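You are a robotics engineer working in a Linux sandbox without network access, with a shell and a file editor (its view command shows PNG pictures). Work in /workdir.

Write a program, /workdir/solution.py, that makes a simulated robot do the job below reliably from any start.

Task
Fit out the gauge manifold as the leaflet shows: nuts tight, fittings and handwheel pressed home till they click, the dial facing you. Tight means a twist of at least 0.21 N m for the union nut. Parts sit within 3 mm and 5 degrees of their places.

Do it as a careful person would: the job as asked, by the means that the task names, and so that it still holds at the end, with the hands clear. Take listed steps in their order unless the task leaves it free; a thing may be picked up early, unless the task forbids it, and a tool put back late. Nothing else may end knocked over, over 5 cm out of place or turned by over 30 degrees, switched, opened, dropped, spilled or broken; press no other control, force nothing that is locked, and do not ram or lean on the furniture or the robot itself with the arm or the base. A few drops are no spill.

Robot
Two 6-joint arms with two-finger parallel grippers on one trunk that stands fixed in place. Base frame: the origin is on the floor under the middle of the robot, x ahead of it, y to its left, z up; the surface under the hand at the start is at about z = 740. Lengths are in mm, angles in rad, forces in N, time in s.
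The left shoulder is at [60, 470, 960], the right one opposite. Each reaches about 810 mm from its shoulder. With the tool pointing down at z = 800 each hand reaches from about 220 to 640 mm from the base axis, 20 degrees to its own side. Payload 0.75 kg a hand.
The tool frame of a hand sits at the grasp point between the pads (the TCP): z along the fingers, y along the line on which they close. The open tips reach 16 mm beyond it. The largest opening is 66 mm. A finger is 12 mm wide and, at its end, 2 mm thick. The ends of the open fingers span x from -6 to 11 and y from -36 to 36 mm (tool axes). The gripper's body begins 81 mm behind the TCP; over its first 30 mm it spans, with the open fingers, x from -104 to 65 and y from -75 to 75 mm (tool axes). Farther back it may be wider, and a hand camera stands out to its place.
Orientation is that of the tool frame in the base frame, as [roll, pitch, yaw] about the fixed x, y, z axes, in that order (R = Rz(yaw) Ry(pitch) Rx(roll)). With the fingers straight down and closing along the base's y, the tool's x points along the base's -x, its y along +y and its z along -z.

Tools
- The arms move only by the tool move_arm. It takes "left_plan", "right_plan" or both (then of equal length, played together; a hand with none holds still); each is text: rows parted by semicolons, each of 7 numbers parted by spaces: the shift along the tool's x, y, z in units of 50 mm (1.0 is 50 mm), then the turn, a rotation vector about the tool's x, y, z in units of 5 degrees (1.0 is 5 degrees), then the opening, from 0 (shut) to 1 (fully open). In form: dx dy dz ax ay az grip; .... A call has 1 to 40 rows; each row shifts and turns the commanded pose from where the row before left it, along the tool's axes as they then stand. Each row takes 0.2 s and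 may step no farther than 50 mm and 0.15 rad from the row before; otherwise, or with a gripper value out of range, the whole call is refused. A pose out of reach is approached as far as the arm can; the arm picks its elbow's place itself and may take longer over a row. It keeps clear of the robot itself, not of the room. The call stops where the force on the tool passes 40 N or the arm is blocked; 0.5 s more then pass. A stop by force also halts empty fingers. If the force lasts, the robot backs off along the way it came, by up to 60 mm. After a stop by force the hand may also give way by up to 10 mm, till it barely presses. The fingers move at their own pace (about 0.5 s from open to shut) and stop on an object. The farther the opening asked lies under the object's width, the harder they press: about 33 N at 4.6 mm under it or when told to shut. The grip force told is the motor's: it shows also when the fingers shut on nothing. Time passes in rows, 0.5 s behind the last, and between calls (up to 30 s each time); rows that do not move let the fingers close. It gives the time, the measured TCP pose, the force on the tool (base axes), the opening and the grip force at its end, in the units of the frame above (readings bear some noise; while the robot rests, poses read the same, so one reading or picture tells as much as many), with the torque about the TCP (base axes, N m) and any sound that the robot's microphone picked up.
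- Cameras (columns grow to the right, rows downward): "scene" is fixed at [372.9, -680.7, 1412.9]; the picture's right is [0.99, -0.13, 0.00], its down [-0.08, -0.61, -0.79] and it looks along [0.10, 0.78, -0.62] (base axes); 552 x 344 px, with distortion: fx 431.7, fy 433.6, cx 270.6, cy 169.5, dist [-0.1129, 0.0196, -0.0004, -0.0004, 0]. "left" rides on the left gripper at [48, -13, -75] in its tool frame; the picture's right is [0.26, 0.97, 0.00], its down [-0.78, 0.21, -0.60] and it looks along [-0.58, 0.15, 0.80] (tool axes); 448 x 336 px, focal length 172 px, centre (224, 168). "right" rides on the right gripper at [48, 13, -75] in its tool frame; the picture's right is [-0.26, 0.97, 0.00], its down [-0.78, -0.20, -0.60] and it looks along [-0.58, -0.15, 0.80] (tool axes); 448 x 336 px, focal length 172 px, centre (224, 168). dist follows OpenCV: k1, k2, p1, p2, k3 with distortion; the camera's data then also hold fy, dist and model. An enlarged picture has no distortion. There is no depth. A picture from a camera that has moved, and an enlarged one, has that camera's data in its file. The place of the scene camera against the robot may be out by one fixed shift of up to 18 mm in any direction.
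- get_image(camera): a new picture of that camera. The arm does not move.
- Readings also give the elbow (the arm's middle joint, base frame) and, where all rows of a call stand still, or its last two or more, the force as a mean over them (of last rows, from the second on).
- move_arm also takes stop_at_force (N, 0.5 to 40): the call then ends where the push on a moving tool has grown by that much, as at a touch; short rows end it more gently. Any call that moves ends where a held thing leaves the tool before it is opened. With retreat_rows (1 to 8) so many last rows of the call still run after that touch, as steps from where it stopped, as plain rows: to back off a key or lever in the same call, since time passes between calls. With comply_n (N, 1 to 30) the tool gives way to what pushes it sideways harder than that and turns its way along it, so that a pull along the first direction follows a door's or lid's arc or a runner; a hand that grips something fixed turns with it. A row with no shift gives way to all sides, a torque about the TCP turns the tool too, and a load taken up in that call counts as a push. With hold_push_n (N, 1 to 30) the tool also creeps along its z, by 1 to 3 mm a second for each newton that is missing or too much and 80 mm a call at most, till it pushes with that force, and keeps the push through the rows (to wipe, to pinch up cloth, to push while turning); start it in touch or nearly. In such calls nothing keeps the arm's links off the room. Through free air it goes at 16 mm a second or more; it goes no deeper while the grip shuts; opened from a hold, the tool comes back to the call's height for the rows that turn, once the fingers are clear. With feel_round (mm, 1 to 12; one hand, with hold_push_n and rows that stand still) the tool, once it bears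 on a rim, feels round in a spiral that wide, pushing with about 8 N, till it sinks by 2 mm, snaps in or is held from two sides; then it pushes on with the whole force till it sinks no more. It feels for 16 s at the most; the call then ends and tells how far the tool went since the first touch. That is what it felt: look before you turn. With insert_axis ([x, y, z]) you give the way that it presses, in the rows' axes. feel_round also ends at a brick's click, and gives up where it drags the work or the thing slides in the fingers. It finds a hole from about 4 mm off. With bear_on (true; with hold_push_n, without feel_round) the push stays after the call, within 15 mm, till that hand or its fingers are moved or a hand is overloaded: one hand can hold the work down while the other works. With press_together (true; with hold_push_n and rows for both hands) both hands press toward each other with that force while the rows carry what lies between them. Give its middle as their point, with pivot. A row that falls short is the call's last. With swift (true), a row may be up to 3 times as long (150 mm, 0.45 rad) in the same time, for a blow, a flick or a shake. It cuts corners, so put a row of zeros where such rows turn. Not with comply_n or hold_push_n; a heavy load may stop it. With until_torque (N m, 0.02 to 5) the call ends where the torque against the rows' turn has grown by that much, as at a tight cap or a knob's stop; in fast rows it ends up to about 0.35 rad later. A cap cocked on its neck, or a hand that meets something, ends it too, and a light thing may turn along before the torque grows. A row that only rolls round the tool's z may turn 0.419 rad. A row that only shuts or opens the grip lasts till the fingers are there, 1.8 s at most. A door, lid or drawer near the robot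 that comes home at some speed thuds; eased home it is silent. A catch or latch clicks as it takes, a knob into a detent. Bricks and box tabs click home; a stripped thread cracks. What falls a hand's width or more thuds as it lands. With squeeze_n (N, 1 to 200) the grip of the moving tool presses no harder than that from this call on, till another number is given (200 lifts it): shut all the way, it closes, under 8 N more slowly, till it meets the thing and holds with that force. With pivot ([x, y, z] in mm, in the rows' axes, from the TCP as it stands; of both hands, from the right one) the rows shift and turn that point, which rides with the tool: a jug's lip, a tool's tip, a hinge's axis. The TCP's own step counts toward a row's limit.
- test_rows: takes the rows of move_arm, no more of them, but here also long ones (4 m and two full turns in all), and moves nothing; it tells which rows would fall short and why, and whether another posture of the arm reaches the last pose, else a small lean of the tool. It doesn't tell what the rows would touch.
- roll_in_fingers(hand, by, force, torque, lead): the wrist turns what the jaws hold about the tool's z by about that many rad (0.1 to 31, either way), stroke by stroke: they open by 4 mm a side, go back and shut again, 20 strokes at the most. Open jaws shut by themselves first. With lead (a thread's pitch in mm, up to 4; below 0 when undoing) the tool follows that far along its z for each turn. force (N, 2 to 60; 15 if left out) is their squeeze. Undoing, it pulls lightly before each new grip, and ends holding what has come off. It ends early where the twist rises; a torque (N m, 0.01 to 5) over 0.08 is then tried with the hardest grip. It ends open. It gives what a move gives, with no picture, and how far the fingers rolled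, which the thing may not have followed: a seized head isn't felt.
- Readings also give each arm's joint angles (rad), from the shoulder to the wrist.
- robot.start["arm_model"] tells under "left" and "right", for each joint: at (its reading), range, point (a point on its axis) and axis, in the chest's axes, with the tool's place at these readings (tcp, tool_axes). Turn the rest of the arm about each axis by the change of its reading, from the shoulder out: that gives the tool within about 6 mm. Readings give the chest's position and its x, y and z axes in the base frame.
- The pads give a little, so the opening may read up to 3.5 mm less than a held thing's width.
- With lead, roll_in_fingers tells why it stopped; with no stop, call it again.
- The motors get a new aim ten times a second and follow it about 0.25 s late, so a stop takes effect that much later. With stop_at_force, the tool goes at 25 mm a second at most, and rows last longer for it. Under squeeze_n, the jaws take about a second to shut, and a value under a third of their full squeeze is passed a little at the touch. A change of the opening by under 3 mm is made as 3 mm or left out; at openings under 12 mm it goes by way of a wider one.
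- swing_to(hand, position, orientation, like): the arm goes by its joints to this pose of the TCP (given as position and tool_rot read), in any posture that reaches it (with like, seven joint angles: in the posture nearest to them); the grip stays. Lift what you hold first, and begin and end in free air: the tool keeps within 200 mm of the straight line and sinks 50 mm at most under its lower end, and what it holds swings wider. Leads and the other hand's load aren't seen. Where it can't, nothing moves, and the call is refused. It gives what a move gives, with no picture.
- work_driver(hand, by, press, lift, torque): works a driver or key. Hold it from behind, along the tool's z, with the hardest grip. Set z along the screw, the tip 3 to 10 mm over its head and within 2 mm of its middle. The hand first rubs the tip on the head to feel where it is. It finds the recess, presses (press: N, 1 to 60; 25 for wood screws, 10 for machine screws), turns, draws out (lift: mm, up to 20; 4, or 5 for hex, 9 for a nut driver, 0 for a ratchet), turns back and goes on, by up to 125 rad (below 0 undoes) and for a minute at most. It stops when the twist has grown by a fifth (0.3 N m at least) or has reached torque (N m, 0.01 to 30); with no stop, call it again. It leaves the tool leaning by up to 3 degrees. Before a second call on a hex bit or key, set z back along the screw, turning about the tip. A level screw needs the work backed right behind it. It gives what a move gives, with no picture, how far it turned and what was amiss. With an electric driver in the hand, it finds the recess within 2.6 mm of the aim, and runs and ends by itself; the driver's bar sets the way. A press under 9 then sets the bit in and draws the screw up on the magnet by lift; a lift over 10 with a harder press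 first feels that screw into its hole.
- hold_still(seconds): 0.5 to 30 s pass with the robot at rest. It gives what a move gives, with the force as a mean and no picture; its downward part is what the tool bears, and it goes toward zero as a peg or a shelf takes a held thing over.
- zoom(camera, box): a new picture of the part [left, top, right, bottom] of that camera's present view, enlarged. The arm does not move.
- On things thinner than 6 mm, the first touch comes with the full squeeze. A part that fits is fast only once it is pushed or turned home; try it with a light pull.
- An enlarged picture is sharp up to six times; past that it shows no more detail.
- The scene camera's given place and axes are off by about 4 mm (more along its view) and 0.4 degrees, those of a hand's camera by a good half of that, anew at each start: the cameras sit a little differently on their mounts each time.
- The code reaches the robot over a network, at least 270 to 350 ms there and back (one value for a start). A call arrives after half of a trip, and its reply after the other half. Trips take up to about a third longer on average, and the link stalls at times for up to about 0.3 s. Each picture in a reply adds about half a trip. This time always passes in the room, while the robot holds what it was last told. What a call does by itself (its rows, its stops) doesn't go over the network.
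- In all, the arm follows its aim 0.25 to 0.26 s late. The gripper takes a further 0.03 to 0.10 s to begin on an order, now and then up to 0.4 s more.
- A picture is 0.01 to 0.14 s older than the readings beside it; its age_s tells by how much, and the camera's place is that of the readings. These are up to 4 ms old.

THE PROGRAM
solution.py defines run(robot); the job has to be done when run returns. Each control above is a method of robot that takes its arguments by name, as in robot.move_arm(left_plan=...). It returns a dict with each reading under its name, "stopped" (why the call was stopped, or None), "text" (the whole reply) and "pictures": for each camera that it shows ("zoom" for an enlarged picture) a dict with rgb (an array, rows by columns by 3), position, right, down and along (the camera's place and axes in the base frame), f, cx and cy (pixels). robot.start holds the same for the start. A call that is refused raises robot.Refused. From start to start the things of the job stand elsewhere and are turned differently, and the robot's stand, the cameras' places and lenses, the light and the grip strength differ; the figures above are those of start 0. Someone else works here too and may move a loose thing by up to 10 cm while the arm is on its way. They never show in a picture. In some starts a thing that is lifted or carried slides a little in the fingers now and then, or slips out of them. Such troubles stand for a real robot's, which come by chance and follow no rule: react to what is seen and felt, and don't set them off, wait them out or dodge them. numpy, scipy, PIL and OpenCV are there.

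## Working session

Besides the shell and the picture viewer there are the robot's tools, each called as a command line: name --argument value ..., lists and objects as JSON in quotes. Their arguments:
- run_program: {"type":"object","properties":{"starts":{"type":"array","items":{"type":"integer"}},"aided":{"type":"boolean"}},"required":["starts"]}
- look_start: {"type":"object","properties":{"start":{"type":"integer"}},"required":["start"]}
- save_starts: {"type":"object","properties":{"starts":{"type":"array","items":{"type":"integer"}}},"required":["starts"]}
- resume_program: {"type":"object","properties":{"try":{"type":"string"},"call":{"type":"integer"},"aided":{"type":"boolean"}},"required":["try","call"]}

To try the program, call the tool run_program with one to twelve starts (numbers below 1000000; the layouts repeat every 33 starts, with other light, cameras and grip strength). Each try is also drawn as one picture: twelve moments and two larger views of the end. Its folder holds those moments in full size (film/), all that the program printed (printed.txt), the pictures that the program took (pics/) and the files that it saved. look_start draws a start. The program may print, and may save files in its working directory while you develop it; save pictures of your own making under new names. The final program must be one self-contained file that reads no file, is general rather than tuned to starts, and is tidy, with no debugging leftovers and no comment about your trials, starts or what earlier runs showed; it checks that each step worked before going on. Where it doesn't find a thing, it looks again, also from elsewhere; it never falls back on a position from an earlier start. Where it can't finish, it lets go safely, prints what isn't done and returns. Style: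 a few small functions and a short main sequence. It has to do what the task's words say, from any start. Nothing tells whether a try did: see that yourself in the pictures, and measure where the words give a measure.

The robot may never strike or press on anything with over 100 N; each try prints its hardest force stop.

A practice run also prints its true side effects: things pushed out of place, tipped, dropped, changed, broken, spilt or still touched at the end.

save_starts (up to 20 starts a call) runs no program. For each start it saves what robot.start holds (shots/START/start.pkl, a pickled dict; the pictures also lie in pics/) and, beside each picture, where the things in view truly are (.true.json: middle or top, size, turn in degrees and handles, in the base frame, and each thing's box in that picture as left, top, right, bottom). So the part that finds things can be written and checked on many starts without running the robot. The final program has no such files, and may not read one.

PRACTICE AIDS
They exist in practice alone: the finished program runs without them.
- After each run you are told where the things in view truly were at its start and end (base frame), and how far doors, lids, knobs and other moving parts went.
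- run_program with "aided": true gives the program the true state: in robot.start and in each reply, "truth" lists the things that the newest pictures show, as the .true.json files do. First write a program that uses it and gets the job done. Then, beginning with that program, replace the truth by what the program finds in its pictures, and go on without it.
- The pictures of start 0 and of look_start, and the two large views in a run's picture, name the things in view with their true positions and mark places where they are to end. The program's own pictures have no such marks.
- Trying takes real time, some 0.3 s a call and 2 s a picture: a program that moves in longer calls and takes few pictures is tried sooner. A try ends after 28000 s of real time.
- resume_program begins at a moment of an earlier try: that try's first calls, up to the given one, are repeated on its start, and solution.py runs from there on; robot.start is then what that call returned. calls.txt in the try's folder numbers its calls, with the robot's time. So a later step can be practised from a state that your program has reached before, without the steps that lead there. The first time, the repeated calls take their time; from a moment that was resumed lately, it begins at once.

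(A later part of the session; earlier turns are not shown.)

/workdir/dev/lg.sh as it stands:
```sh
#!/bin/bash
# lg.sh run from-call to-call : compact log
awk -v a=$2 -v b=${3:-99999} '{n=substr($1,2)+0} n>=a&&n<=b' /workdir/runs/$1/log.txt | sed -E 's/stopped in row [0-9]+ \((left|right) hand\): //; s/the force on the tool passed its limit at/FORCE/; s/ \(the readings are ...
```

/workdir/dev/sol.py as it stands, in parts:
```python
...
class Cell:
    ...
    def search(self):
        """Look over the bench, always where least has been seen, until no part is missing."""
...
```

run_program --starts '[68,67,70,75,77,82,69,74,76,78,79,85]'

```text
start 68: the program ran to its end; ended at 1782 s after 1089 calls; force stops 0; side effects: none; picture: runs/036_start68/film.png
truly, at the start (base frame, mm): sealing ferrule middle [522.0, -7.0, 746.0], turned 60.0 degrees; sealing ferrule middle [418.0, -63.0, 746.0], turned 12.0 degrees; sealing ferrule middle [326.0, -61.0, 746.0], turned -153.0 degrees; sealing ferrule middle [383.0, 173.0, 746.0], turned 97.0 degrees; union nut middle [498.0, -99.0, 749.0], turned 80.0 degrees; dial gauge middle [570.0, -90.0, 792.0], turned -90.0 degrees; union nut middle [484.0, 143.0, 749.0], turned -64.0 degrees; vacuum sensor middle [570.0, 50.0, 792.0], turned -90.0 degrees; union nut middle [402.0, 111.0, 749.0], turned 21.0 degrees; vent fitting middle [570.0, -160.0, 779.0], turned -90.0 degrees; union nut middle [668.0, -100.0, 749.0], turned 25.0 degrees; hose nozzle middle [570.0, -20.0, 783.0], turned -90.0 degrees; valve handwheel middle [316.0, 70.0, 752.0], turned -136.0 degrees
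truly, at the end (base frame, mm): union nut middle [460.0, -62.0, 797.0], turned -20.0 degrees; dial gauge middle [460.0, 70.0, 826.0], turned -88.0 degrees; union nut middle [460.0, 4.0, 797.0], turned -180.0 degrees; vacuum sensor middle [460.0, 4.0, 826.0], turned -125.0 degrees; union nut middle [460.0, 70.0, 797.0], turned -145.0 degrees; vent fitting middle [460.0, -62.0, 813.0], turned -83.0 degrees; union nut middle [460.0, -128.0, 797.0], turned -28.0 degrees; hose nozzle middle [460.0, -128.0, 817.0], turned -93.0 degrees; valve handwheel middle [460.0, -190.0, 802.0], turned -166.0 degrees

start 67: the program ran to its end; ended at 1652 s after 1006 calls; force stops 0; side effects: none; picture: runs/036_start67/film.png
truly, at the start (base frame, mm): sealing ferrule middle [443.0, 84.0, 746.0], turned 60.0 degrees; sealing ferrule middle [282.0, 128.0, 746.0], turned -4.0 degrees; sealing ferrule middle [310.0, 231.0, 746.0], turned 150.0 degrees; union nut middle [356.0, 139.0, 749.0], turned -19.0 degrees; dial gauge middle [520.0, 110.0, 792.0], turned -90.0 degrees; union nut middle [282.0, -24.0, 749.0], turned -109.0 degrees; vacuum sensor middle [520.0, 250.0, 792.0], turned -90.0 degrees; union nut middle [401.0, -66.0, 749.0], turned 113.0 degrees; vent fitting middle [520.0, 40.0, 779.0], turned -90.0 degrees; union nut middle [469.0, -59.0, 749.0], turned -162.0 degrees; hose nozzle middle [520.0, 180.0, 783.0], turned -90.0 degrees; valve handwheel middle [312.0, 297.0, 752.0], turned -18.0 degrees
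truly, at the end (base frame, mm): union nut middle [410.0, 204.0, 797.0], turned 175.0 degrees; dial gauge middle [410.0, 270.0, 826.0], turned -91.0 degrees; union nut middle [410.0, 270.0, 797.0], turned 62.0 degrees; vacuum sensor middle [410.0, 204.0, 826.0], turned -90.0 degrees; union nut middle [410.0, 138.0, 797.0], turned -48.0 degrees; vent fitting middle [410.0, 138.0, 813.0], turned -75.0 degrees; union nut middle [410.0, 72.0, 797.0], turned 58.0 degrees; hose nozzle middle [410.0, 72.0, 817.0], turned -75.0 degrees; valve handwheel middle [410.0, 10.0, 802.0], turned -23.0 degrees; wear plate middle [510.0, -485.0, 752.0], turned -90.0 degrees; gear case middle [600.0, -485.0, 757.0], turned -90.0 degrees

start 70: the program ran to its end; ended at 1827 s after 1059 calls; force stops 0; side effects: none; picture: runs/036_start70/film.png
truly, at the start (base frame, mm): sealing ferrule middle [368.0, 161.0, 746.0], turned -128.0 degrees; sealing ferrule middle [509.0, 28.0, 746.0], turned 89.0 degrees; sealing ferrule middle [391.0, -2.0, 746.0], turned -122.0 degrees; sealing ferrule middle [370.0, -115.0, 746.0], turned 107.0 degrees; union nut middle [306.0, 141.0, 749.0], turned -173.0 degrees; dial gauge middle [570.0, 10.0, 792.0], turned -90.0 degrees; union nut middle [495.0, 224.0, 749.0], turned 147.0 degrees; vacuum sensor middle [570.0, 150.0, 792.0], turned -90.0 degrees; union nut middle [635.0, 114.0, 749.0], turned 55.0 degrees; vent fitting middle [570.0, -60.0, 779.0], turned -90.0 degrees; union nut middle [293.0, 25.0, 749.0], turned 106.0 degrees; hose nozzle middle [570.0, 80.0, 783.0], turned -90.0 degrees; valve handwheel middle [416.0, 40.0, 752.0], turned -179.0 degrees
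truly, at the end (base frame, mm): union nut middle [460.0, 170.0, 797.0], turned 55.0 degrees; dial gauge middle [460.0, 170.0, 826.0], turned -90.0 degrees; union nut middle [460.0, 38.0, 797.0], turned -96.0 degrees; vacuum sensor middle [460.0, 104.0, 826.0], turned 11.0 degrees; union nut middle [460.0, -28.0, 797.0], turned 174.0 degrees; vent fitting middle [460.0, 38.0, 813.0], turned -83.0 degrees; union nut middle [460.0, 104.0, 797.0], turned -29.0 degrees; hose nozzle middle [460.0, -28.0, 817.0], turned -99.0 degrees; valve handwheel middle [460.0, -90.0, 802.0], turned -160.0 degrees; wear plate middle [560.0, -585.0, 752.0], turned -90.0 degrees

start 75: the program ran to its end; ended at 1995 s after 1229 calls; force stops 0; side effects: none; picture: runs/036_start75/film.png
truly, at the start (base frame, mm): sealing ferrule middle [292.0, -27.0, 746.0], turned 72.0 degrees; sealing ferrule middle [329.0, -39.0, 746.0], turned 100.0 degrees; sealing ferrule middle [376.0, 48.0, 746.0], turned -45.0 degrees; sealing ferrule middle [492.0, 186.0, 746.0], turned -54.0 degrees; union nut middle [638.0, -156.0, 749.0], turned 83.0 degrees; dial gauge middle [570.0, -40.0, 792.0], turned -90.0 degrees; union nut middle [346.0, -213.0, 749.0], turned 32.0 degrees; vacuum sensor middle [570.0, 100.0, 792.0], turned -90.0 degrees; union nut middle [642.0, 44.0, 749.0], turned -109.0 degrees; vent fitting middle [570.0, -110.0, 779.0], turned -90.0 degrees; union nut middle [576.0, -193.0, 749.0], turned -130.0 degrees; hose nozzle middle [570.0, 30.0, 783.0], turned -90.0 degrees; valve handwheel middle [297.0, -130.0, 752.0], turned 37.0 degrees
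truly, at the end (base frame, mm): union nut middle [460.0, -12.0, 797.0], turned -104.0 degrees; dial gauge middle [460.0, 120.0, 826.0], turned -90.0 degrees; union nut middle [460.0, 120.0, 797.0], turned -80.0 degrees; vacuum sensor middle [460.0, 54.0, 826.0], turned 54.0 degrees; union nut middle [460.0, -78.0, 797.0], turned 89.0 degrees; vent fitting middle [460.0, -12.0, 813.0], turned -89.0 degrees; union nut middle [460.0, 54.0, 797.0], turned 42.0 degrees; hose nozzle middle [460.0, -78.0, 817.0], turned -102.0 degrees; valve handwheel middle [460.0, -140.0, 802.0], turned 30.0 degrees; wear plate middle [560.0, -635.0, 752.0], turned -90.0 degrees

start 77: the program ran to its end; ended at 2212 s after 1146 calls; force stops 0; side effects: none; picture: runs/036_start77/film.png
truly, at the start (base frame, mm): sealing ferrule middle [504.0, 225.0, 746.0], turned 7.0 degrees; sealing ferrule middle [322.0, -55.0, 746.0], turned 152.0 degrees; sealing ferrule middle [287.0, 210.0, 746.0], turned 135.0 degrees; sealing ferrule middle [300.0, 155.0, 746.0], turned 8.0 degrees; union nut middle [334.0, 29.0, 749.0], turned -168.0 degrees; dial gauge middle [570.0, 10.0, 792.0], turned -90.0 degrees; union nut middle [418.0, 79.0, 749.0], turned 25.0 degrees; vacuum sensor middle [570.0, 150.0, 792.0], turned -90.0 degrees; union nut middle [629.0, 186.0, 749.0], turned 49.0 degrees; vent fitting middle [570.0, -60.0, 779.0], turned -90.0 degrees; union nut middle [502.0, -7.0, 749.0], turned 108.0 degrees; hose nozzle middle [570.0, 80.0, 783.0], turned -90.0 degrees; valve handwheel middle [493.0, -164.0, 752.0], turned 164.0 degrees
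truly, at the end (base frame, mm): sealing ferrule middle [460.0, 104.0, 797.0], turned -23.0 degrees; union nut middle [460.0, 170.0, 797.0], turned 7.0 degrees; dial gauge middle [570.0, 10.0, 792.0], turned -90.0 degrees; union nut middle [460.0, 104.0, 797.0], turned -178.0 degrees; vacuum sensor middle [570.0, 150.0, 792.0], turned -91.0 degrees; union nut middle [460.0, -28.0, 797.0], turned -48.0 degrees; vent fitting middle [468.0, 33.0, 814.0], turned -130.0 degrees; union nut middle [460.0, 38.0, 797.0], turned 20.0 degrees; hose nozzle middle [460.0, -28.0, 817.0], turned -109.0 degrees; valve handwheel middle [493.0, -164.0, 752.0], turned 164.0 degrees; wear plate middle [560.0, -585.0, 752.0], turned -90.0 degrees
Stopped: no vent was found. Not done: vent, dial, sensor, handwheel

start 82: the program ran to its end; ended at 1803 s after 1082 calls; force stops 1, the hardest at 40 N; side effects: none; picture: runs/036_start82/film.png
truly, at the start (base frame, mm): sealing ferrule middle [292.0, 177.0, 746.0], turned -129.0 degrees; sealing ferrule middle [400.0, 297.0, 746.0], turned -114.0 degrees; sealing ferrule middle [505.0, 26.0, 746.0], turned -3.0 degrees; sealing ferrule middle [548.0, 304.0, 746.0], turned -162.0 degrees; union nut middle [367.0, -23.0, 749.0], turned -179.0 degrees; dial gauge middle [570.0, 60.0, 792.0], turned -90.0 degrees; union nut middle [639.0, 142.0, 749.0], turned -136.0 degrees; vacuum sensor middle [570.0, 200.0, 792.0], turned -90.0 degrees; union nut middle [414.0, -166.0, 749.0], turned -14.0 degrees; vent fitting middle [570.0, -10.0, 779.0], turned -90.0 degrees; union nut middle [361.0, 160.0, 749.0], turned -24.0 degrees; hose nozzle middle [570.0, 130.0, 783.0], turned -90.0 degrees; valve handwheel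 middle [316.0, -80.0, 752.0], turned 62.0 degrees
truly, at the end (base frame, mm): union nut middle [460.0, 154.0, 797.0], turned 33.0 degrees; dial gauge middle [460.0, 220.0, 826.0], turned -90.0 degrees; union nut middle [460.0, 22.0, 797.0], turned 66.0 degrees; vacuum sensor middle [460.0, 154.0, 826.0], turned 9.0 degrees; union nut middle [460.0, 88.0, 797.0], turned -143.0 degrees; vent fitting middle [460.0, 88.0, 813.0], turned -80.0 degrees; union nut middle [460.0, 220.0, 797.0], turned -162.0 degrees; valve handwheel middle [460.0, -40.0, 802.0], turned 55.0 degrees; wear plate middle [560.0, -535.0, 752.0], turned -90.0 degrees

start 69: the program ran to its end; ended at 2224 s after 1448 calls; force stops 0; side effects: none; picture: runs/036_start69/film.png
truly, at the start (base frame, mm): sealing ferrule middle [684.0, 176.0, 746.0], turned 106.0 degrees; sealing ferrule middle [430.0, 65.0, 746.0], turned -63.0 degrees; sealing ferrule middle [419.0, 270.0, 746.0], turned 54.0 degrees; sealing ferrule middle [507.0, 151.0, 746.0], turned -103.0 degrees; union nut middle [370.0, 253.0, 749.0], turned 161.0 degrees; dial gauge middle [570.0, 60.0, 792.0], turned -90.0 degrees; union nut middle [299.0, -138.0, 749.0], turned 124.0 degrees; vacuum sensor middle [570.0, 200.0, 792.0], turned -90.0 degrees; union nut middle [304.0, 180.0, 749.0], turned 26.0 degrees; vent fitting middle [570.0, -10.0, 779.0], turned -90.0 degrees; union nut middle [517.0, -101.0, 749.0], turned 12.0 degrees; hose nozzle middle [570.0, 130.0, 783.0], turned -90.0 degrees; valve handwheel middle [325.0, -20.0, 752.0], turned -97.0 degrees
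truly, at the end (base frame, mm): sealing ferrule middle [460.0, 87.0, 797.0], turned -55.0 degrees; sealing ferrule middle [460.0, 220.0, 797.0], turned 32.0 degrees; sealing ferrule middle [460.0, 153.0, 797.0], turned -120.0 degrees; union nut middle [460.0, 154.0, 797.0], turned -51.0 degrees; dial gauge middle [570.0, 60.0, 792.0], turned -90.0 degrees; union nut middle [460.0, 88.0, 797.0], turned -3.0 degrees; vacuum sensor middle [570.0, 200.0, 792.0], turned -90.0 degrees; union nut middle [460.0, 220.0, 797.0], turned 174.0 degrees; vent fitting middle [458.0, 67.0, 809.0], turned -64.0 degrees; union nut middle [460.0, 22.0, 797.0], turned -122.0 degrees; hose nozzle middle [460.0, 22.0, 817.0], turned -106.0 degrees; valve handwheel middle [325.0, -20.0, 752.0], turned -97.0 degrees; wear plate middle [560.0, -535.0, 752.0], turned -90.0 degrees
Stopped: no arm can get at the vent. Not done: vent, dial, sensor, handwheel

start 74: the program ran to its end; ended at 1756 s after 1085 calls; force stops 0; side effects: none; picture: runs/036_start74/film.png
truly, at the start (base frame, mm): sealing ferrule middle [407.0, 254.0, 746.0], turned -54.0 degrees; sealing ferrule middle [477.0, -2.0, 746.0], turned -81.0 degrees; sealing ferrule middle [416.0, 48.0, 746.0], turned 5.0 degrees; sealing ferrule middle [324.0, 114.0, 746.0], turned -161.0 degrees; union nut middle [547.0, -112.0, 749.0], turned 153.0 degrees; dial gauge middle [620.0, 10.0, 792.0], turned -90.0 degrees; union nut middle [310.0, 259.0, 749.0], turned -10.0 degrees; vacuum sensor middle [620.0, 150.0, 792.0], turned -90.0 degrees; union nut middle [357.0, -207.0, 749.0], turned -119.0 degrees; vent fitting middle [620.0, -60.0, 779.0], turned -90.0 degrees; union nut middle [422.0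, -31.0, 749.0], turned 7.0 degrees; hose nozzle middle [620.0, 80.0, 783.0], turned -90.0 degrees; valve handwheel middle [402.0, 198.0, 752.0], turned 155.0 degrees
truly, at the end (base frame, mm): union nut middle [510.0, -28.0, 797.0], turned 85.0 degrees; dial gauge middle [510.0, 170.0, 826.0], turned -90.0 degrees; union nut middle [510.0, 170.0, 797.0], turned 145.0 degrees; vacuum sensor middle [510.0, 104.0, 826.0], turned -55.0 degrees; union nut middle [510.0, 38.0, 797.0], turned -75.0 degrees; vent fitting middle [510.0, 38.0, 813.0], turned -82.0 degrees; union nut middle [510.0, 104.0, 797.0], turned 179.0 degrees; hose nozzle middle [510.0, -28.0, 817.0], turned -109.0 degrees; valve handwheel middle [510.0, -90.0, 802.0], turned 117.0 degrees

start 76: the program ran to its end; ended at 1769 s after 1052 calls; force stops 0; side effects: none; picture: runs/036_start76/film.png
truly, at the start (base frame, mm): sealing ferrule middle [344.0, 26.0, 746.0], turned 163.0 degrees; sealing ferrule middle [497.0, 130.0, 746.0], turned 109.0 degrees; sealing ferrule middle [381.0, 64.0, 746.0], turned 57.0 degrees; sealing ferrule middle [367.0, -175.0, 746.0], turned -104.0 degrees; union nut middle [353.0, -57.0, 749.0], turned -173.0 degrees; dial gauge middle [570.0, -40.0, 792.0], turned -90.0 degrees; union nut middle [502.0, -14.0, 749.0], turned -105.0 degrees; vacuum sensor middle [570.0, 100.0, 792.0], turned -90.0 degrees; union nut middle [328.0, 172.0, 749.0], turned 149.0 degrees; vent fitting middle [570.0, -110.0, 779.0], turned -90.0 degrees; union nut middle [332.0, -129.0, 749.0], turned -177.0 degrees; hose nozzle middle [570.0, 30.0, 783.0], turned -90.0 degrees; valve handwheel middle [298.0, -215.0, 752.0], turned 84.0 degrees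; leaflet middle [759.0, -122.0, 873.0], turned -106.0 degrees
truly, at the end (base frame, mm): union nut middle [460.0, 54.0, 797.0], turned 39.0 degrees; dial gauge middle [460.0, 120.0, 826.0], turned -90.0 degrees; union nut middle [460.0, -78.0, 797.0], turned 149.0 degrees; vacuum sensor middle [460.0, 54.0, 826.0], turned -127.0 degrees; union nut middle [460.0, 120.0, 797.0], turned -25.0 degrees; vent fitting middle [460.0, -12.0, 813.0], turned -87.0 degrees; union nut middle [460.0, -12.0, 797.0], turned -26.0 degrees; hose nozzle middle [460.0, -78.0, 817.0], turned -121.0 degrees; valve handwheel middle [460.0, -140.0, 802.0], turned 75.0 degrees

start 78: the program ran to its end; ended at 1966 s after 1219 calls; force stops 1, the hardest at 40 N; side effects: none; picture: runs/036_start78/film.png
truly, at the start (base frame, mm): sealing ferrule middle [408.0, 221.0, 746.0], turned 165.0 degrees; sealing ferrule middle [408.0, 159.0, 746.0], turned -69.0 degrees; sealing ferrule middle [552.0, 155.0, 746.0], turned 48.0 degrees; sealing ferrule middle [538.0, 214.0, 746.0], turned -167.0 degrees; union nut middle [418.0, -179.0, 749.0], turned 113.0 degrees; dial gauge middle [620.0, -40.0, 792.0], turned -90.0 degrees; union nut middle [324.0, -101.0, 749.0], turned 4.0 degrees; vacuum sensor middle [620.0, 100.0, 792.0], turned -90.0 degrees; union nut middle [437.0, 3.0, 749.0], turned -167.0 degrees; vent fitting middle [620.0, -110.0, 779.0], turned -90.0 degrees; union nut middle [387.0, 87.0, 749.0], turned 19.0 degrees; hose nozzle middle [620.0, 30.0, 783.0], turned -90.0 degrees; valve handwheel middle [640.0, 185.0, 752.0], turned 135.0 degrees
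truly, at the end (base frame, mm): union nut middle [510.0, -12.0, 797.0], turned -88.0 degrees; dial gauge middle [510.0, 120.0, 826.0], turned -89.0 degrees; union nut middle [510.0, -78.0, 797.0], turned 137.0 degrees; vacuum sensor middle [510.0, 54.0, 826.0], turned -49.0 degrees; union nut middle [510.0, 54.0, 797.0], turned -9.0 degrees; vent fitting middle [510.0, -12.0, 813.0], turned -74.0 degrees; union nut middle [510.0, 120.0, 797.0], turned -132.0 degrees; hose nozzle middle [510.0, -78.0, 817.0], turned -111.0 degrees; valve handwheel middle [510.0, -140.0, 802.0], turned 81.0 degrees

start 79: the program ran to its end; ended at 1726 s after 1034 calls; force stops 0; side effects: none; picture: runs/036_start79/film.png
truly, at the start (base frame, mm): sealing ferrule middle [385.0, 123.0, 746.0], turned 93.0 degrees; sealing ferrule middle [386.0, 40.0, 746.0], turned -94.0 degrees; sealing ferrule middle [528.0, 194.0, 746.0], turned -50.0 degrees; sealing ferrule middle [323.0, 224.0, 746.0], turned 88.0 degrees; union nut middle [504.0, 29.0, 749.0], turned -31.0 degrees; dial gauge middle [570.0, -40.0, 792.0], turned -90.0 degrees; union nut middle [347.0, -238.0, 749.0], turned -65.0 degrees; vacuum sensor middle [570.0, 100.0, 792.0], turned -90.0 degrees; union nut middle [303.0, -5.0, 749.0], turned -14.0 degrees; vent fitting middle [570.0, -110.0, 779.0], turned -90.0 degrees; union nut middle [376.0, -3.0, 749.0], turned -80.0 degrees; hose nozzle middle [570.0, 30.0, 783.0], turned -90.0 degrees; valve handwheel middle [348.0, -104.0, 752.0], turned 97.0 degrees
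truly, at the end (base frame, mm): union nut middle [460.0, 54.0, 797.0], turned 74.0 degrees; dial gauge middle [460.0, 120.0, 826.0], turned -90.0 degrees; union nut middle [460.0, -78.0, 797.0], turned 125.0 degrees; vacuum sensor middle [460.0, 54.0, 826.0], turned -126.0 degrees; union nut middle [460.0, 120.0, 797.0], turned -145.0 degrees; vent fitting middle [460.0, -12.0, 813.0], turned -83.0 degrees; union nut middle [460.0, -12.0, 797.0], turned 122.0 degrees; hose nozzle middle [460.0, -78.0, 817.0], turned -116.0 degrees; valve handwheel middle [460.0, -140.0, 802.0], turned 85.0 degrees; wear plate middle [560.0, -635.0, 752.0], turned -90.0 degrees

start 85: the program ran to its end; ended at 1809 s after 1036 calls; force stops 0; side effects: none; picture: runs/036_start85/film.png
truly, at the start (base frame, mm): sealing ferrule middle [439.0, -61.0, 746.0], turned 153.0 degrees; union nut middle [580.0, 20.0, 749.0], turned 16.0 degrees; dial gauge middle [520.0, 60.0, 792.0], turned -90.0 degrees; union nut middle [289.0, 27.0, 749.0], turned -75.0 degrees; vacuum sensor middle [520.0, 200.0, 792.0], turned -90.0 degrees; union nut middle [388.0, -116.0, 749.0], turned -30.0 degrees; vent fitting middle [520.0, -10.0, 779.0], turned -90.0 degrees; union nut middle [281.0, -92.0, 749.0], turned 6.0 degrees; hose nozzle middle [520.0, 130.0, 783.0], turned -90.0 degrees; valve handwheel middle [459.0, 217.0, 752.0], turned -73.0 degrees; leaflet middle [722.0, 80.0, 873.0], turned -89.0 degrees
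truly, at the end (base frame, mm): union nut middle [410.0, 22.0, 797.0], turned 123.0 degrees; dial gauge middle [410.0, 220.0, 826.0], turned -90.0 degrees; union nut middle [410.0, 220.0, 797.0], turned 161.0 degrees; vacuum sensor middle [410.0, 154.0, 826.0], turned -90.0 degrees; union nut middle [410.0, 88.0, 797.0], turned -180.0 degrees; vent fitting middle [410.0, 88.0, 813.0], turned -80.0 degrees; union nut middle [410.0, 154.0, 797.0], turned -171.0 degrees; hose nozzle middle [410.0, 22.0, 817.0], turned -105.0 degrees; valve handwheel middle [410.0, -40.0, 802.0], turned -7.0 degrees; wear plate middle [510.0, -535.0, 752.0], turned -90.0 degrees; gear case middle [600.0, -535.0, 757.0], turned -90.0 degrees
```

```bash
cd /workdir/dev; for s in 77 69; do echo == $s; n=$(grep 'STEP 9 ' ../runs/036_start$s/log.txt | cut -d' ' -f1 | tr -d '#'); ./lg.sh 036_start$s $n | grep -v ' spot ' | cut -c1-250 | head -60; done
```

```text
== 77
#861 look hose n126 s0.85 True at [-0.4,-78.6,37.1] moved [-0.8,-0.3,-0.9] tilt 0.2 
#861 carried True
#861 STEP 9 vent None real 1534s
#861 CARRY vent [110.0,-110.0,4.0] tilt 0 right cost 33 cant 0 tool 32/32 reach 544/539 to [0.0,-12.0,38.0]
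#862 reset right  [0.1,-0.4,-0.5] w 26.9 
#867 look vent n80 s0.82 True at [111.3,-109.7,4.3] moved [1.3,0.3,0.3] tilt 0.6 
#882 draw -0.0@-0/0.9 1.1@-2/0.4 1.4@-3/0.3 2.4@-4/0.1 7.3@-6/2.2 11.0@-3/1.6 13.7@-2/1.4 14.6@-1/0.2 17.9@-2/0.7 19.7@-1/0.8 20.4@-1/1.2 25.4@-2/2.7
#884 hand vent n89 s0.87 moved(tool) [0.8,0.1,0.3] [-0.1,0.9,0.1] w 23.5
#885 reset right held [0.4,-0.2,1.2] w 23.5 
#888 hand vent n88 s0.87 moved(tool) [0.3,-1.3,-0.1] [1.1,0.2,-0.7] w 23.5
#892 !! Upset the held thing left the tool
#892 recover 
#896 look vent n33 s0.38 False at [-22.5,5.3,58.1] moved [-0.1,-1.0,2.8] tilt 7.3 
#897 look vent n6 s0.21 False at [109.9,-110.1,4.4] moved [-0.1,-0.1,0.4] tilt 2.6 
#904 reset right  [0.3,-0.2,0.1] w 10.1 
#909 look vent n40 s0.31 False at [-22.4,3.7,53.8] moved [0.0,-2.6,-1.5] tilt 4.9 
#910 look vent n7 s0.07 False at [110.2,-109.7,6.7] moved [0.2,0.3,2.7] tilt 3.0 
#914 reset right  [0.8,-0.8,2.0] w 66.1 
#917 look vent n36 s0.29 False at [-20.0,6.6,56.2] moved [2.5,0.3,1.0] tilt 9.3 
#918 look vent n15 s0.17 False at [109.6,-110.0,1.7] moved [-0.4,0.0,-2.3] tilt 3.5 
#925 reset right  [-0.9,-1.4,-6.7] w 66.1 
#928 look vent n74 s0.56 False at [-20.3,6.9,61.3] moved [2.1,0.6,6.1] tilt 4.3 
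#929 look vent n12 s0.24 False at [110.1,-109.1,2.9] moved [0.1,0.9,-1.1] tilt 4.6 
#931 reset right  [-0.3,-1.0,-0.1] w 66.1 
#934 look vent n48 s0.40 False at [-20.4,5.7,55.9] moved [2.0,-0.5,0.7] tilt 7.2 
#935 look vent n6 s0.05 False at [110.1,-109.9,7.4] moved [0.1,0.1,3.4] tilt 3.2 
#941 reset right  [-0.8,-1.0,-5.5] w 66.1 
#944 look vent n10 s0.09 False at [109.9,-109.5,5.2] moved [-0.1,0.5,1.2] tilt 1.6 
#945 reset right  [-0.1,-0.3,-0.4] w 66.1 
#948 look vent n8 s0.09 False at [109.5,-109.1,4.6] moved [-0.5,0.9,0.6] tilt 3.2 
#952 reset right  [-0.1,-1.6,-4.1] w 66.1 
#955 look vent n9 s0.08 False at [110.1,-110.0,5.6] moved [0.1,-0.0,1.6] tilt 1.4 
#956 reset right  [-0.4,-0.3,-0.4] w 66.1 
#958 reset left  [-1.2,0.9,-3.5] w 26.6 
#963 look vent n7 s0.10 False at [110.4,-110.0,7.2] moved [0.4,0.0,3.2] tilt 2.3 
#966 reset left  [-1.0,0.7,-2.7] w 65.5 
#969 look vent n53 s0.40 False at [-22.1,5.8,52.9] moved [0.3,-0.4,-2.3] tilt 2.4 
#970 look vent n6 s0.06 False at [110.4,-109.8,6.0] moved [0.4,0.2,2.0] tilt 1.8 
#971 searched d110,-40 s110,100 h33,-213 v89,-102 missing []
#971 CARRY vent [88.7,-101.7,9.8] tilt 84 left cost 98 cant -35 tool 38/66 reach 573/526 to [0.0,-12.0,38.0]
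#972 reset left  [-0.6,0.4,-1.4] w 65.5 
#977 look vent n38 s0.34 False at [86.7,-107.3,12.5] moved [-2.1,-5.6,2.8] tilt 84.2 
#978 reset left  [-0.3,0.4,-1.8] w 33.6 
#983 look vent n36 s0.27 False at [89.5,-95.9,11.3] moved [0.7,5.8,1.5] tilt 81.5 
#983 !! Upset the vent is not where it was
#983 recover 
#987 look vent n36 s0.27 False at [88.8,-97.0,11.2] moved [0.1,4.7,1.4] tilt 82.3 
#988 look vent n9 s0.10 False at [108.9,-110.4,2.5] moved [-1.1,-0.4,-1.5] tilt 4.0 
#990 searched d110,-40 s110,100 h33,-213 v-14,8 missing []
#990 CARRY vent [-13.7,8.3,6.5] tilt 85 right cost 83 cant -20 tool 31/60 reach 491/539 to [0.0,-12.0,38.0]
#991 reset left  [0.0,0.2,-2.0] w 65.5 
#993 reset right  [-1.0,-1.2,-3.9] w 66.1 
#998 look vent n26 s0.23 False at [-18.9,9.3,4.4] moved [-5.3,1.0,-2.1] tilt 82.9 
#999 reset right  [0.3,-0.2,-0.8] w 33.9 
#1004 look vent n30 s0.25 False at [-12.4,10.3,5.5] moved [1.3,2.0,-1.0] tilt 85.1 
#1004 !! Upset the vent is not where it was
#1004 recover 
#1008 look vent n36 s0.29 False at [-15.0,1.6,6.9] moved [-1.3,-6.7,0.5] tilt 87.2 
#1009 look vent n16 s0.21 False at [110.0,-110.0,2.7] moved [-0.0,-0.0,-1.3] tilt 1.8 
#1018 reset right  [-0.7,-0.7,-0.6] w 66.1 
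== 69
#1280 look hose n122 s0.81 True at [-0.3,-77.2,37.1] moved [-0.3,0.8,-0.9] tilt 0.8 
#1280 carried True
#1280 STEP 9 vent None real 1735s
#1280 CARRY vent [110.0,-110.0,4.0] tilt 0 right cost 45 cant 0 tool 44/44 reach 539/542 to [0.0,-12.0,38.0]
#1281 reset left  [0.6,-0.2,1.4] w 26.6 
#1283 reset right  [-1.1,-0.7,-4.0] w 40.3 
#1288 look vent n91 s0.87 True at [112.0,-109.3,4.4] moved [2.0,0.7,0.4] tilt 1.1 
#1310 draw 0.7@-0/1.0 1.6@-2/0.6 3.3@-3/0.8 3.3@-2/0.4 5.1@-3/0.5 5.2@-2/0.7 6.3@-3/0.6 7.5@-4/1.5 13.8@-6/2.7 17.0@-3/2.3 17.3@-2/0.7 18.3@-3/0.7 20.2@-4/1.6 20.1@-2/1.1 21.3@-4/1.1 27.5@-5/3.2
#1312 hand vent n91 s0.87 moved(tool) [2.1,-0.6,-1.5] [0.3,2.2,-0.3] w 23.7
#1313 reset right held [-0.1,-0.4,0.1] w 23.7 
#1316 hand vent n95 s0.92 moved(tool) [0.1,-1.4,0.0] [1.1,-0.4,-1.1] w 23.7
#1326 settle 10 [2.3,-1.0,3.9]
#1331 push False 26.5@0/3.1 26.6@0/3.1 26.6@1/3.1 18.5@2/12.8
#1334 hand vent n44 s0.36 moved(tool) [13.0,-11.5,-11.4] [12.8,15.6,-2.6] w 26.3
#1344 settle 10 [-0.5,0.1,-1.1]
#1365 push False 31.6@0/0.9 30.6@1/0.2 29.4@1/0.3 27.7@1/0.9 26.0@1/0.8 25.0@1/0.6 24.5@1/0.6 23.7@1/0.6 22.3@1/0.0 18.6@1/1.4 15.2@1/1.6 14.7@1/0.4 13.4@1/0.1 9.6@1/1.3 7.7@1/1.0 7.7@1/0.5 5.1@2/1.0 2.6@2/1.7 0.2@2/1.5 -2.6@2/2.1
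#1369 look vent n26 s0.28 False at [0.1,-12.5,38.8] moved [0.1,-0.5,0.8] tilt 7.7 
#1370 reset right  [0.5,-0.1,0.9] w 34.0 
#1375 look vent n33 s0.34 False at [0.9,-13.1,39.1] moved [0.9,-1.1,1.1] tilt 3.7 
#1377 look vent n34 s0.35 False at [-0.1,-12.2,38.9] moved [-0.1,-0.2,0.9] tilt 3.4 
#1378 reset right  [-0.4,-0.8,-1.6] w 65.9 
#1381 look vent n35 s0.36 False at [0.9,-12.7,39.4] moved [0.9,-0.7,1.4] tilt 3.4 
#1381 carried False
#1383 look vent n30 s0.31 False at [0.7,-12.4,39.6] moved [0.7,-0.4,1.6] tilt 3.3 
#1385 reset right  [0.3,-1.4,-0.6] w 65.9 
#1388 look vent n28 s0.29 False at [0.2,-11.6,39.4] moved [0.2,0.4,1.4] tilt 2.7 
#1389 look vent n15 s0.15 False at [110.2,-110.2,2.3] moved [0.2,-0.2,-1.7] tilt 3.8 
#1390 searched d110,-40 s110,100 h-134,-121 v11,56 missing []
#1390 CARRY vent [11.4,56.5,6.4] tilt 87 left cost 65 cant 0 tool 9/11 reach 540/487 to [-132.6,-60.2,7.6]
#1391 reset right  [-0.6,-1.2,-0.5] w 65.9 
#1393 reset left  [-1.5,0.4,-3.2] w 26.6 
#1398 look vent n54 s0.43 False at [19.3,69.9,4.2] moved [7.9,13.4,-2.1] tilt 84.6 
#1399 reset left  [-0.4,-0.3,-1.1] w 33.7 
#1404 look vent n44 s0.30 False at [16.1,54.7,6.5] moved [4.7,-1.8,0.1] tilt 86.8 
#1404 !! Upset the vent is not where it was
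#1404 recover 
#1408 look vent n61 s0.40 False at [29.4,49.5,7.5] moved [18.0,-7.0,1.2] tilt 88.7 
#1412 reset left  [-0.3,-0.2,-1.3] w 65.5 
#1415 look vent n83 s0.46 False at [24.9,58.6,1.9] moved [13.5,2.1,-4.5] tilt 81.5 
#1416 look vent n24 s0.25 False at [110.0,-110.0,2.0] moved [0.0,-0.0,-2.0] tilt 2.9 
#1417 reset left  [-0.1,0.1,-1.2] w 65.5 
#1420 look vent n8 s0.15 False at [11.4,54.3,6.2] moved [-0.1,-2.2,-0.1] tilt 87.2 
#1421 look vent n24 s0.24 False at [109.9,-110.0,2.4] moved [-0.1,-0.0,-1.6] tilt 1.9 
#1424 searched d110,-40 s110,100 h-134,-121 v14,-30 missing []
#1424 CARRY vent [13.6,-30.2,6.3] tilt 82 left cost 90 cant -5 tool 15/68 reach 580/540 to [0.0,-12.0,38.0]
#1425 reset left  [-0.1,-0.1,-2.4] w 65.5 
#1430 look vent n37 s0.37 False at [13.8,-35.8,6.2] moved [0.2,-5.5,-0.1] tilt 82.1 
#1431 reset left  [0.4,-0.3,0.4] w 33.7 
#1436 look vent n26 s0.21 False at [21.4,-23.9,5.7] moved [7.7,6.4,-0.7] tilt 82.2 
#1436 !! Upset the vent is not where it was
#1436 recover 
#1440 look vent n31 s0.32 False at [2.0,-32.2,7.9] moved [-11.6,-2.0,1.5] tilt 82.3 
#1441 look vent n0 s0.00 False at [110.0,-110.0,4.0] moved [0.0,0.0,0.0] tilt 0.0 
#1446 searched d110,-40 s110,100 h-134,-121 v17,-166 missing []
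#1446 !! Failed no arm can get at the vent
#1447 reset left  [-0.2,-0.1,-2.1] w 65.5 
#1448 END real 1958s
```

```bash
cd /workdir/dev; for s in 68 67 70 75 77 82 69 74 76 78 79 85; do echo == $s $(grep -c ' reset ' ../runs/036_start$s/log.txt) resets; grep -E '!!|carried False' ../runs/036_start$s/log.txt | sed -E 's/stopped in row [0-9]+ \((left|right) hand\): //' | cut -c1-62 | head -12 | tr '\n' '|'; echo; done; grep -h ' reset ' ../runs/036_start*/log.txt | python3 -c "
import sys,re,numpy as np
v=[(np.array(eval(re.search(r'\[.*?\]',l)[0])),'held' in l,l.strip()) for l in sys.stdin]
for h in (False,True):
    a=np.array([x[0] for x in v if x[1]==h]); print(h,len(a),np.percentile(a,[0,5,50,95,100],axis=0).round(1).T.tolist())
print([x[2] for x in v if len(x[2].split(' w ')[1])>6][:5])"
```

```text
== 68 57 resets
#138 carried False|#179 !! Upset the ferrule is not where it was|
== 67 2 resets

== 70 4 resets
#55 !! Upset the ferrule is not where it was|#577 carried False|#582 !! Upset the nut has shifted|
== 75 69 resets
#330 carried False|#778 carried False|#1057 carried False|#1091 carried False|
== 77 96 resets
#612 carried False|#892 !! Upset the held thing left the tool; the commanded pose|#983 !! Upset the vent is not where it was|#1004 !! Upset the vent is not where it was|#1144 !! Failed no vent was found|
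== 82 64 resets
#228 !! Upset the force on the tool passed its limit at 40 N (|#233 carried False|#240 !! Upset the fingers did not close on the ferrule|#278 carried False|#287 !! Upset the fingers did not close on the ferrule|#670 carried False|
== 69 68 resets
#427 !! Upset the ferrule does not go in|#611 !! Upset a pose was out of reach|#779 !! Upset the ferrule does not go in|#1381 carried False|#1404 !! Upset the vent is not where it was|#1436 !! Upset the vent is not where it was|#1446 !! Failed no arm can get at the vent|
== 74 64 resets
#212 carried False|#567 !! Upset the nut has shifted|
== 76 2 resets

== 78 5 resets
#595 !! Upset the force on the tool passed its limit at 40 N (|
== 79 3 resets

== 85 3 resets
#266 !! Upset the ferrule is not where it was|
False 351 [[-1.7, -1.2, -0.2, 0.7, 1.2], [-2.1, -1.0, -0.1, 0.7, 1.1], [-6.7, -3.6, -0.6, 1.8, 3.7]]
True 86 [[-1.1, -0.9, -0.2, 0.6, 0.8], [-1.6, -0.8, 0.0, 0.8, 1.0], [-1.6, -1.2, 0.0, 1.3, 2.1]]
[]
```

```bash
cd /workdir/dev; ls; wc -l src/*
```

```text
__pycache__
armfit.py
build.py
bun3.py
bundle.py
bundle2.py
circ.py
ck.py
e1.py
e10.py
e2.py
e3.py
e4.py
e5.py
e6.py
e7.py
e8.py
e9.py
ed.py
fing.py
fit0.py
fit1.py
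fric.py
lg.sh
lib0.py
lk.py
mkx.py
mont.py
par.sh
plot.py
sect.sh
show.py
sol.py
sp.py
spyread.py
src
src_031
src_033
src_034
src_v1
stiff.py
t_cal.py
t_click.py
t_cov.py
t_cov2.py
t_dry.py
t_fer.py
t_fit.py
t_h3.py
t_hard.py
t_hard2.py
t_loc.py
t_loose.py
t_plan.py
t_prof.py
t_reach.py
t_rng.py
t_seed.py
t_share.py
t_sim.py
t_x.py
unwarp.py
vis.py
x_body.py
xe.py
xh.py
xk.py
xm.py
xr.py
xs.py
xt.py
  277 src/10_geometry.py
  252 src/20_vision.py
  173 src/25_parts.py
  299 src/30_arm.py
  208 src/40_cell.py
  330 src/45_plan.py
  254 src/50_moves.py
   63 src/60_main.py
 1856 total
```

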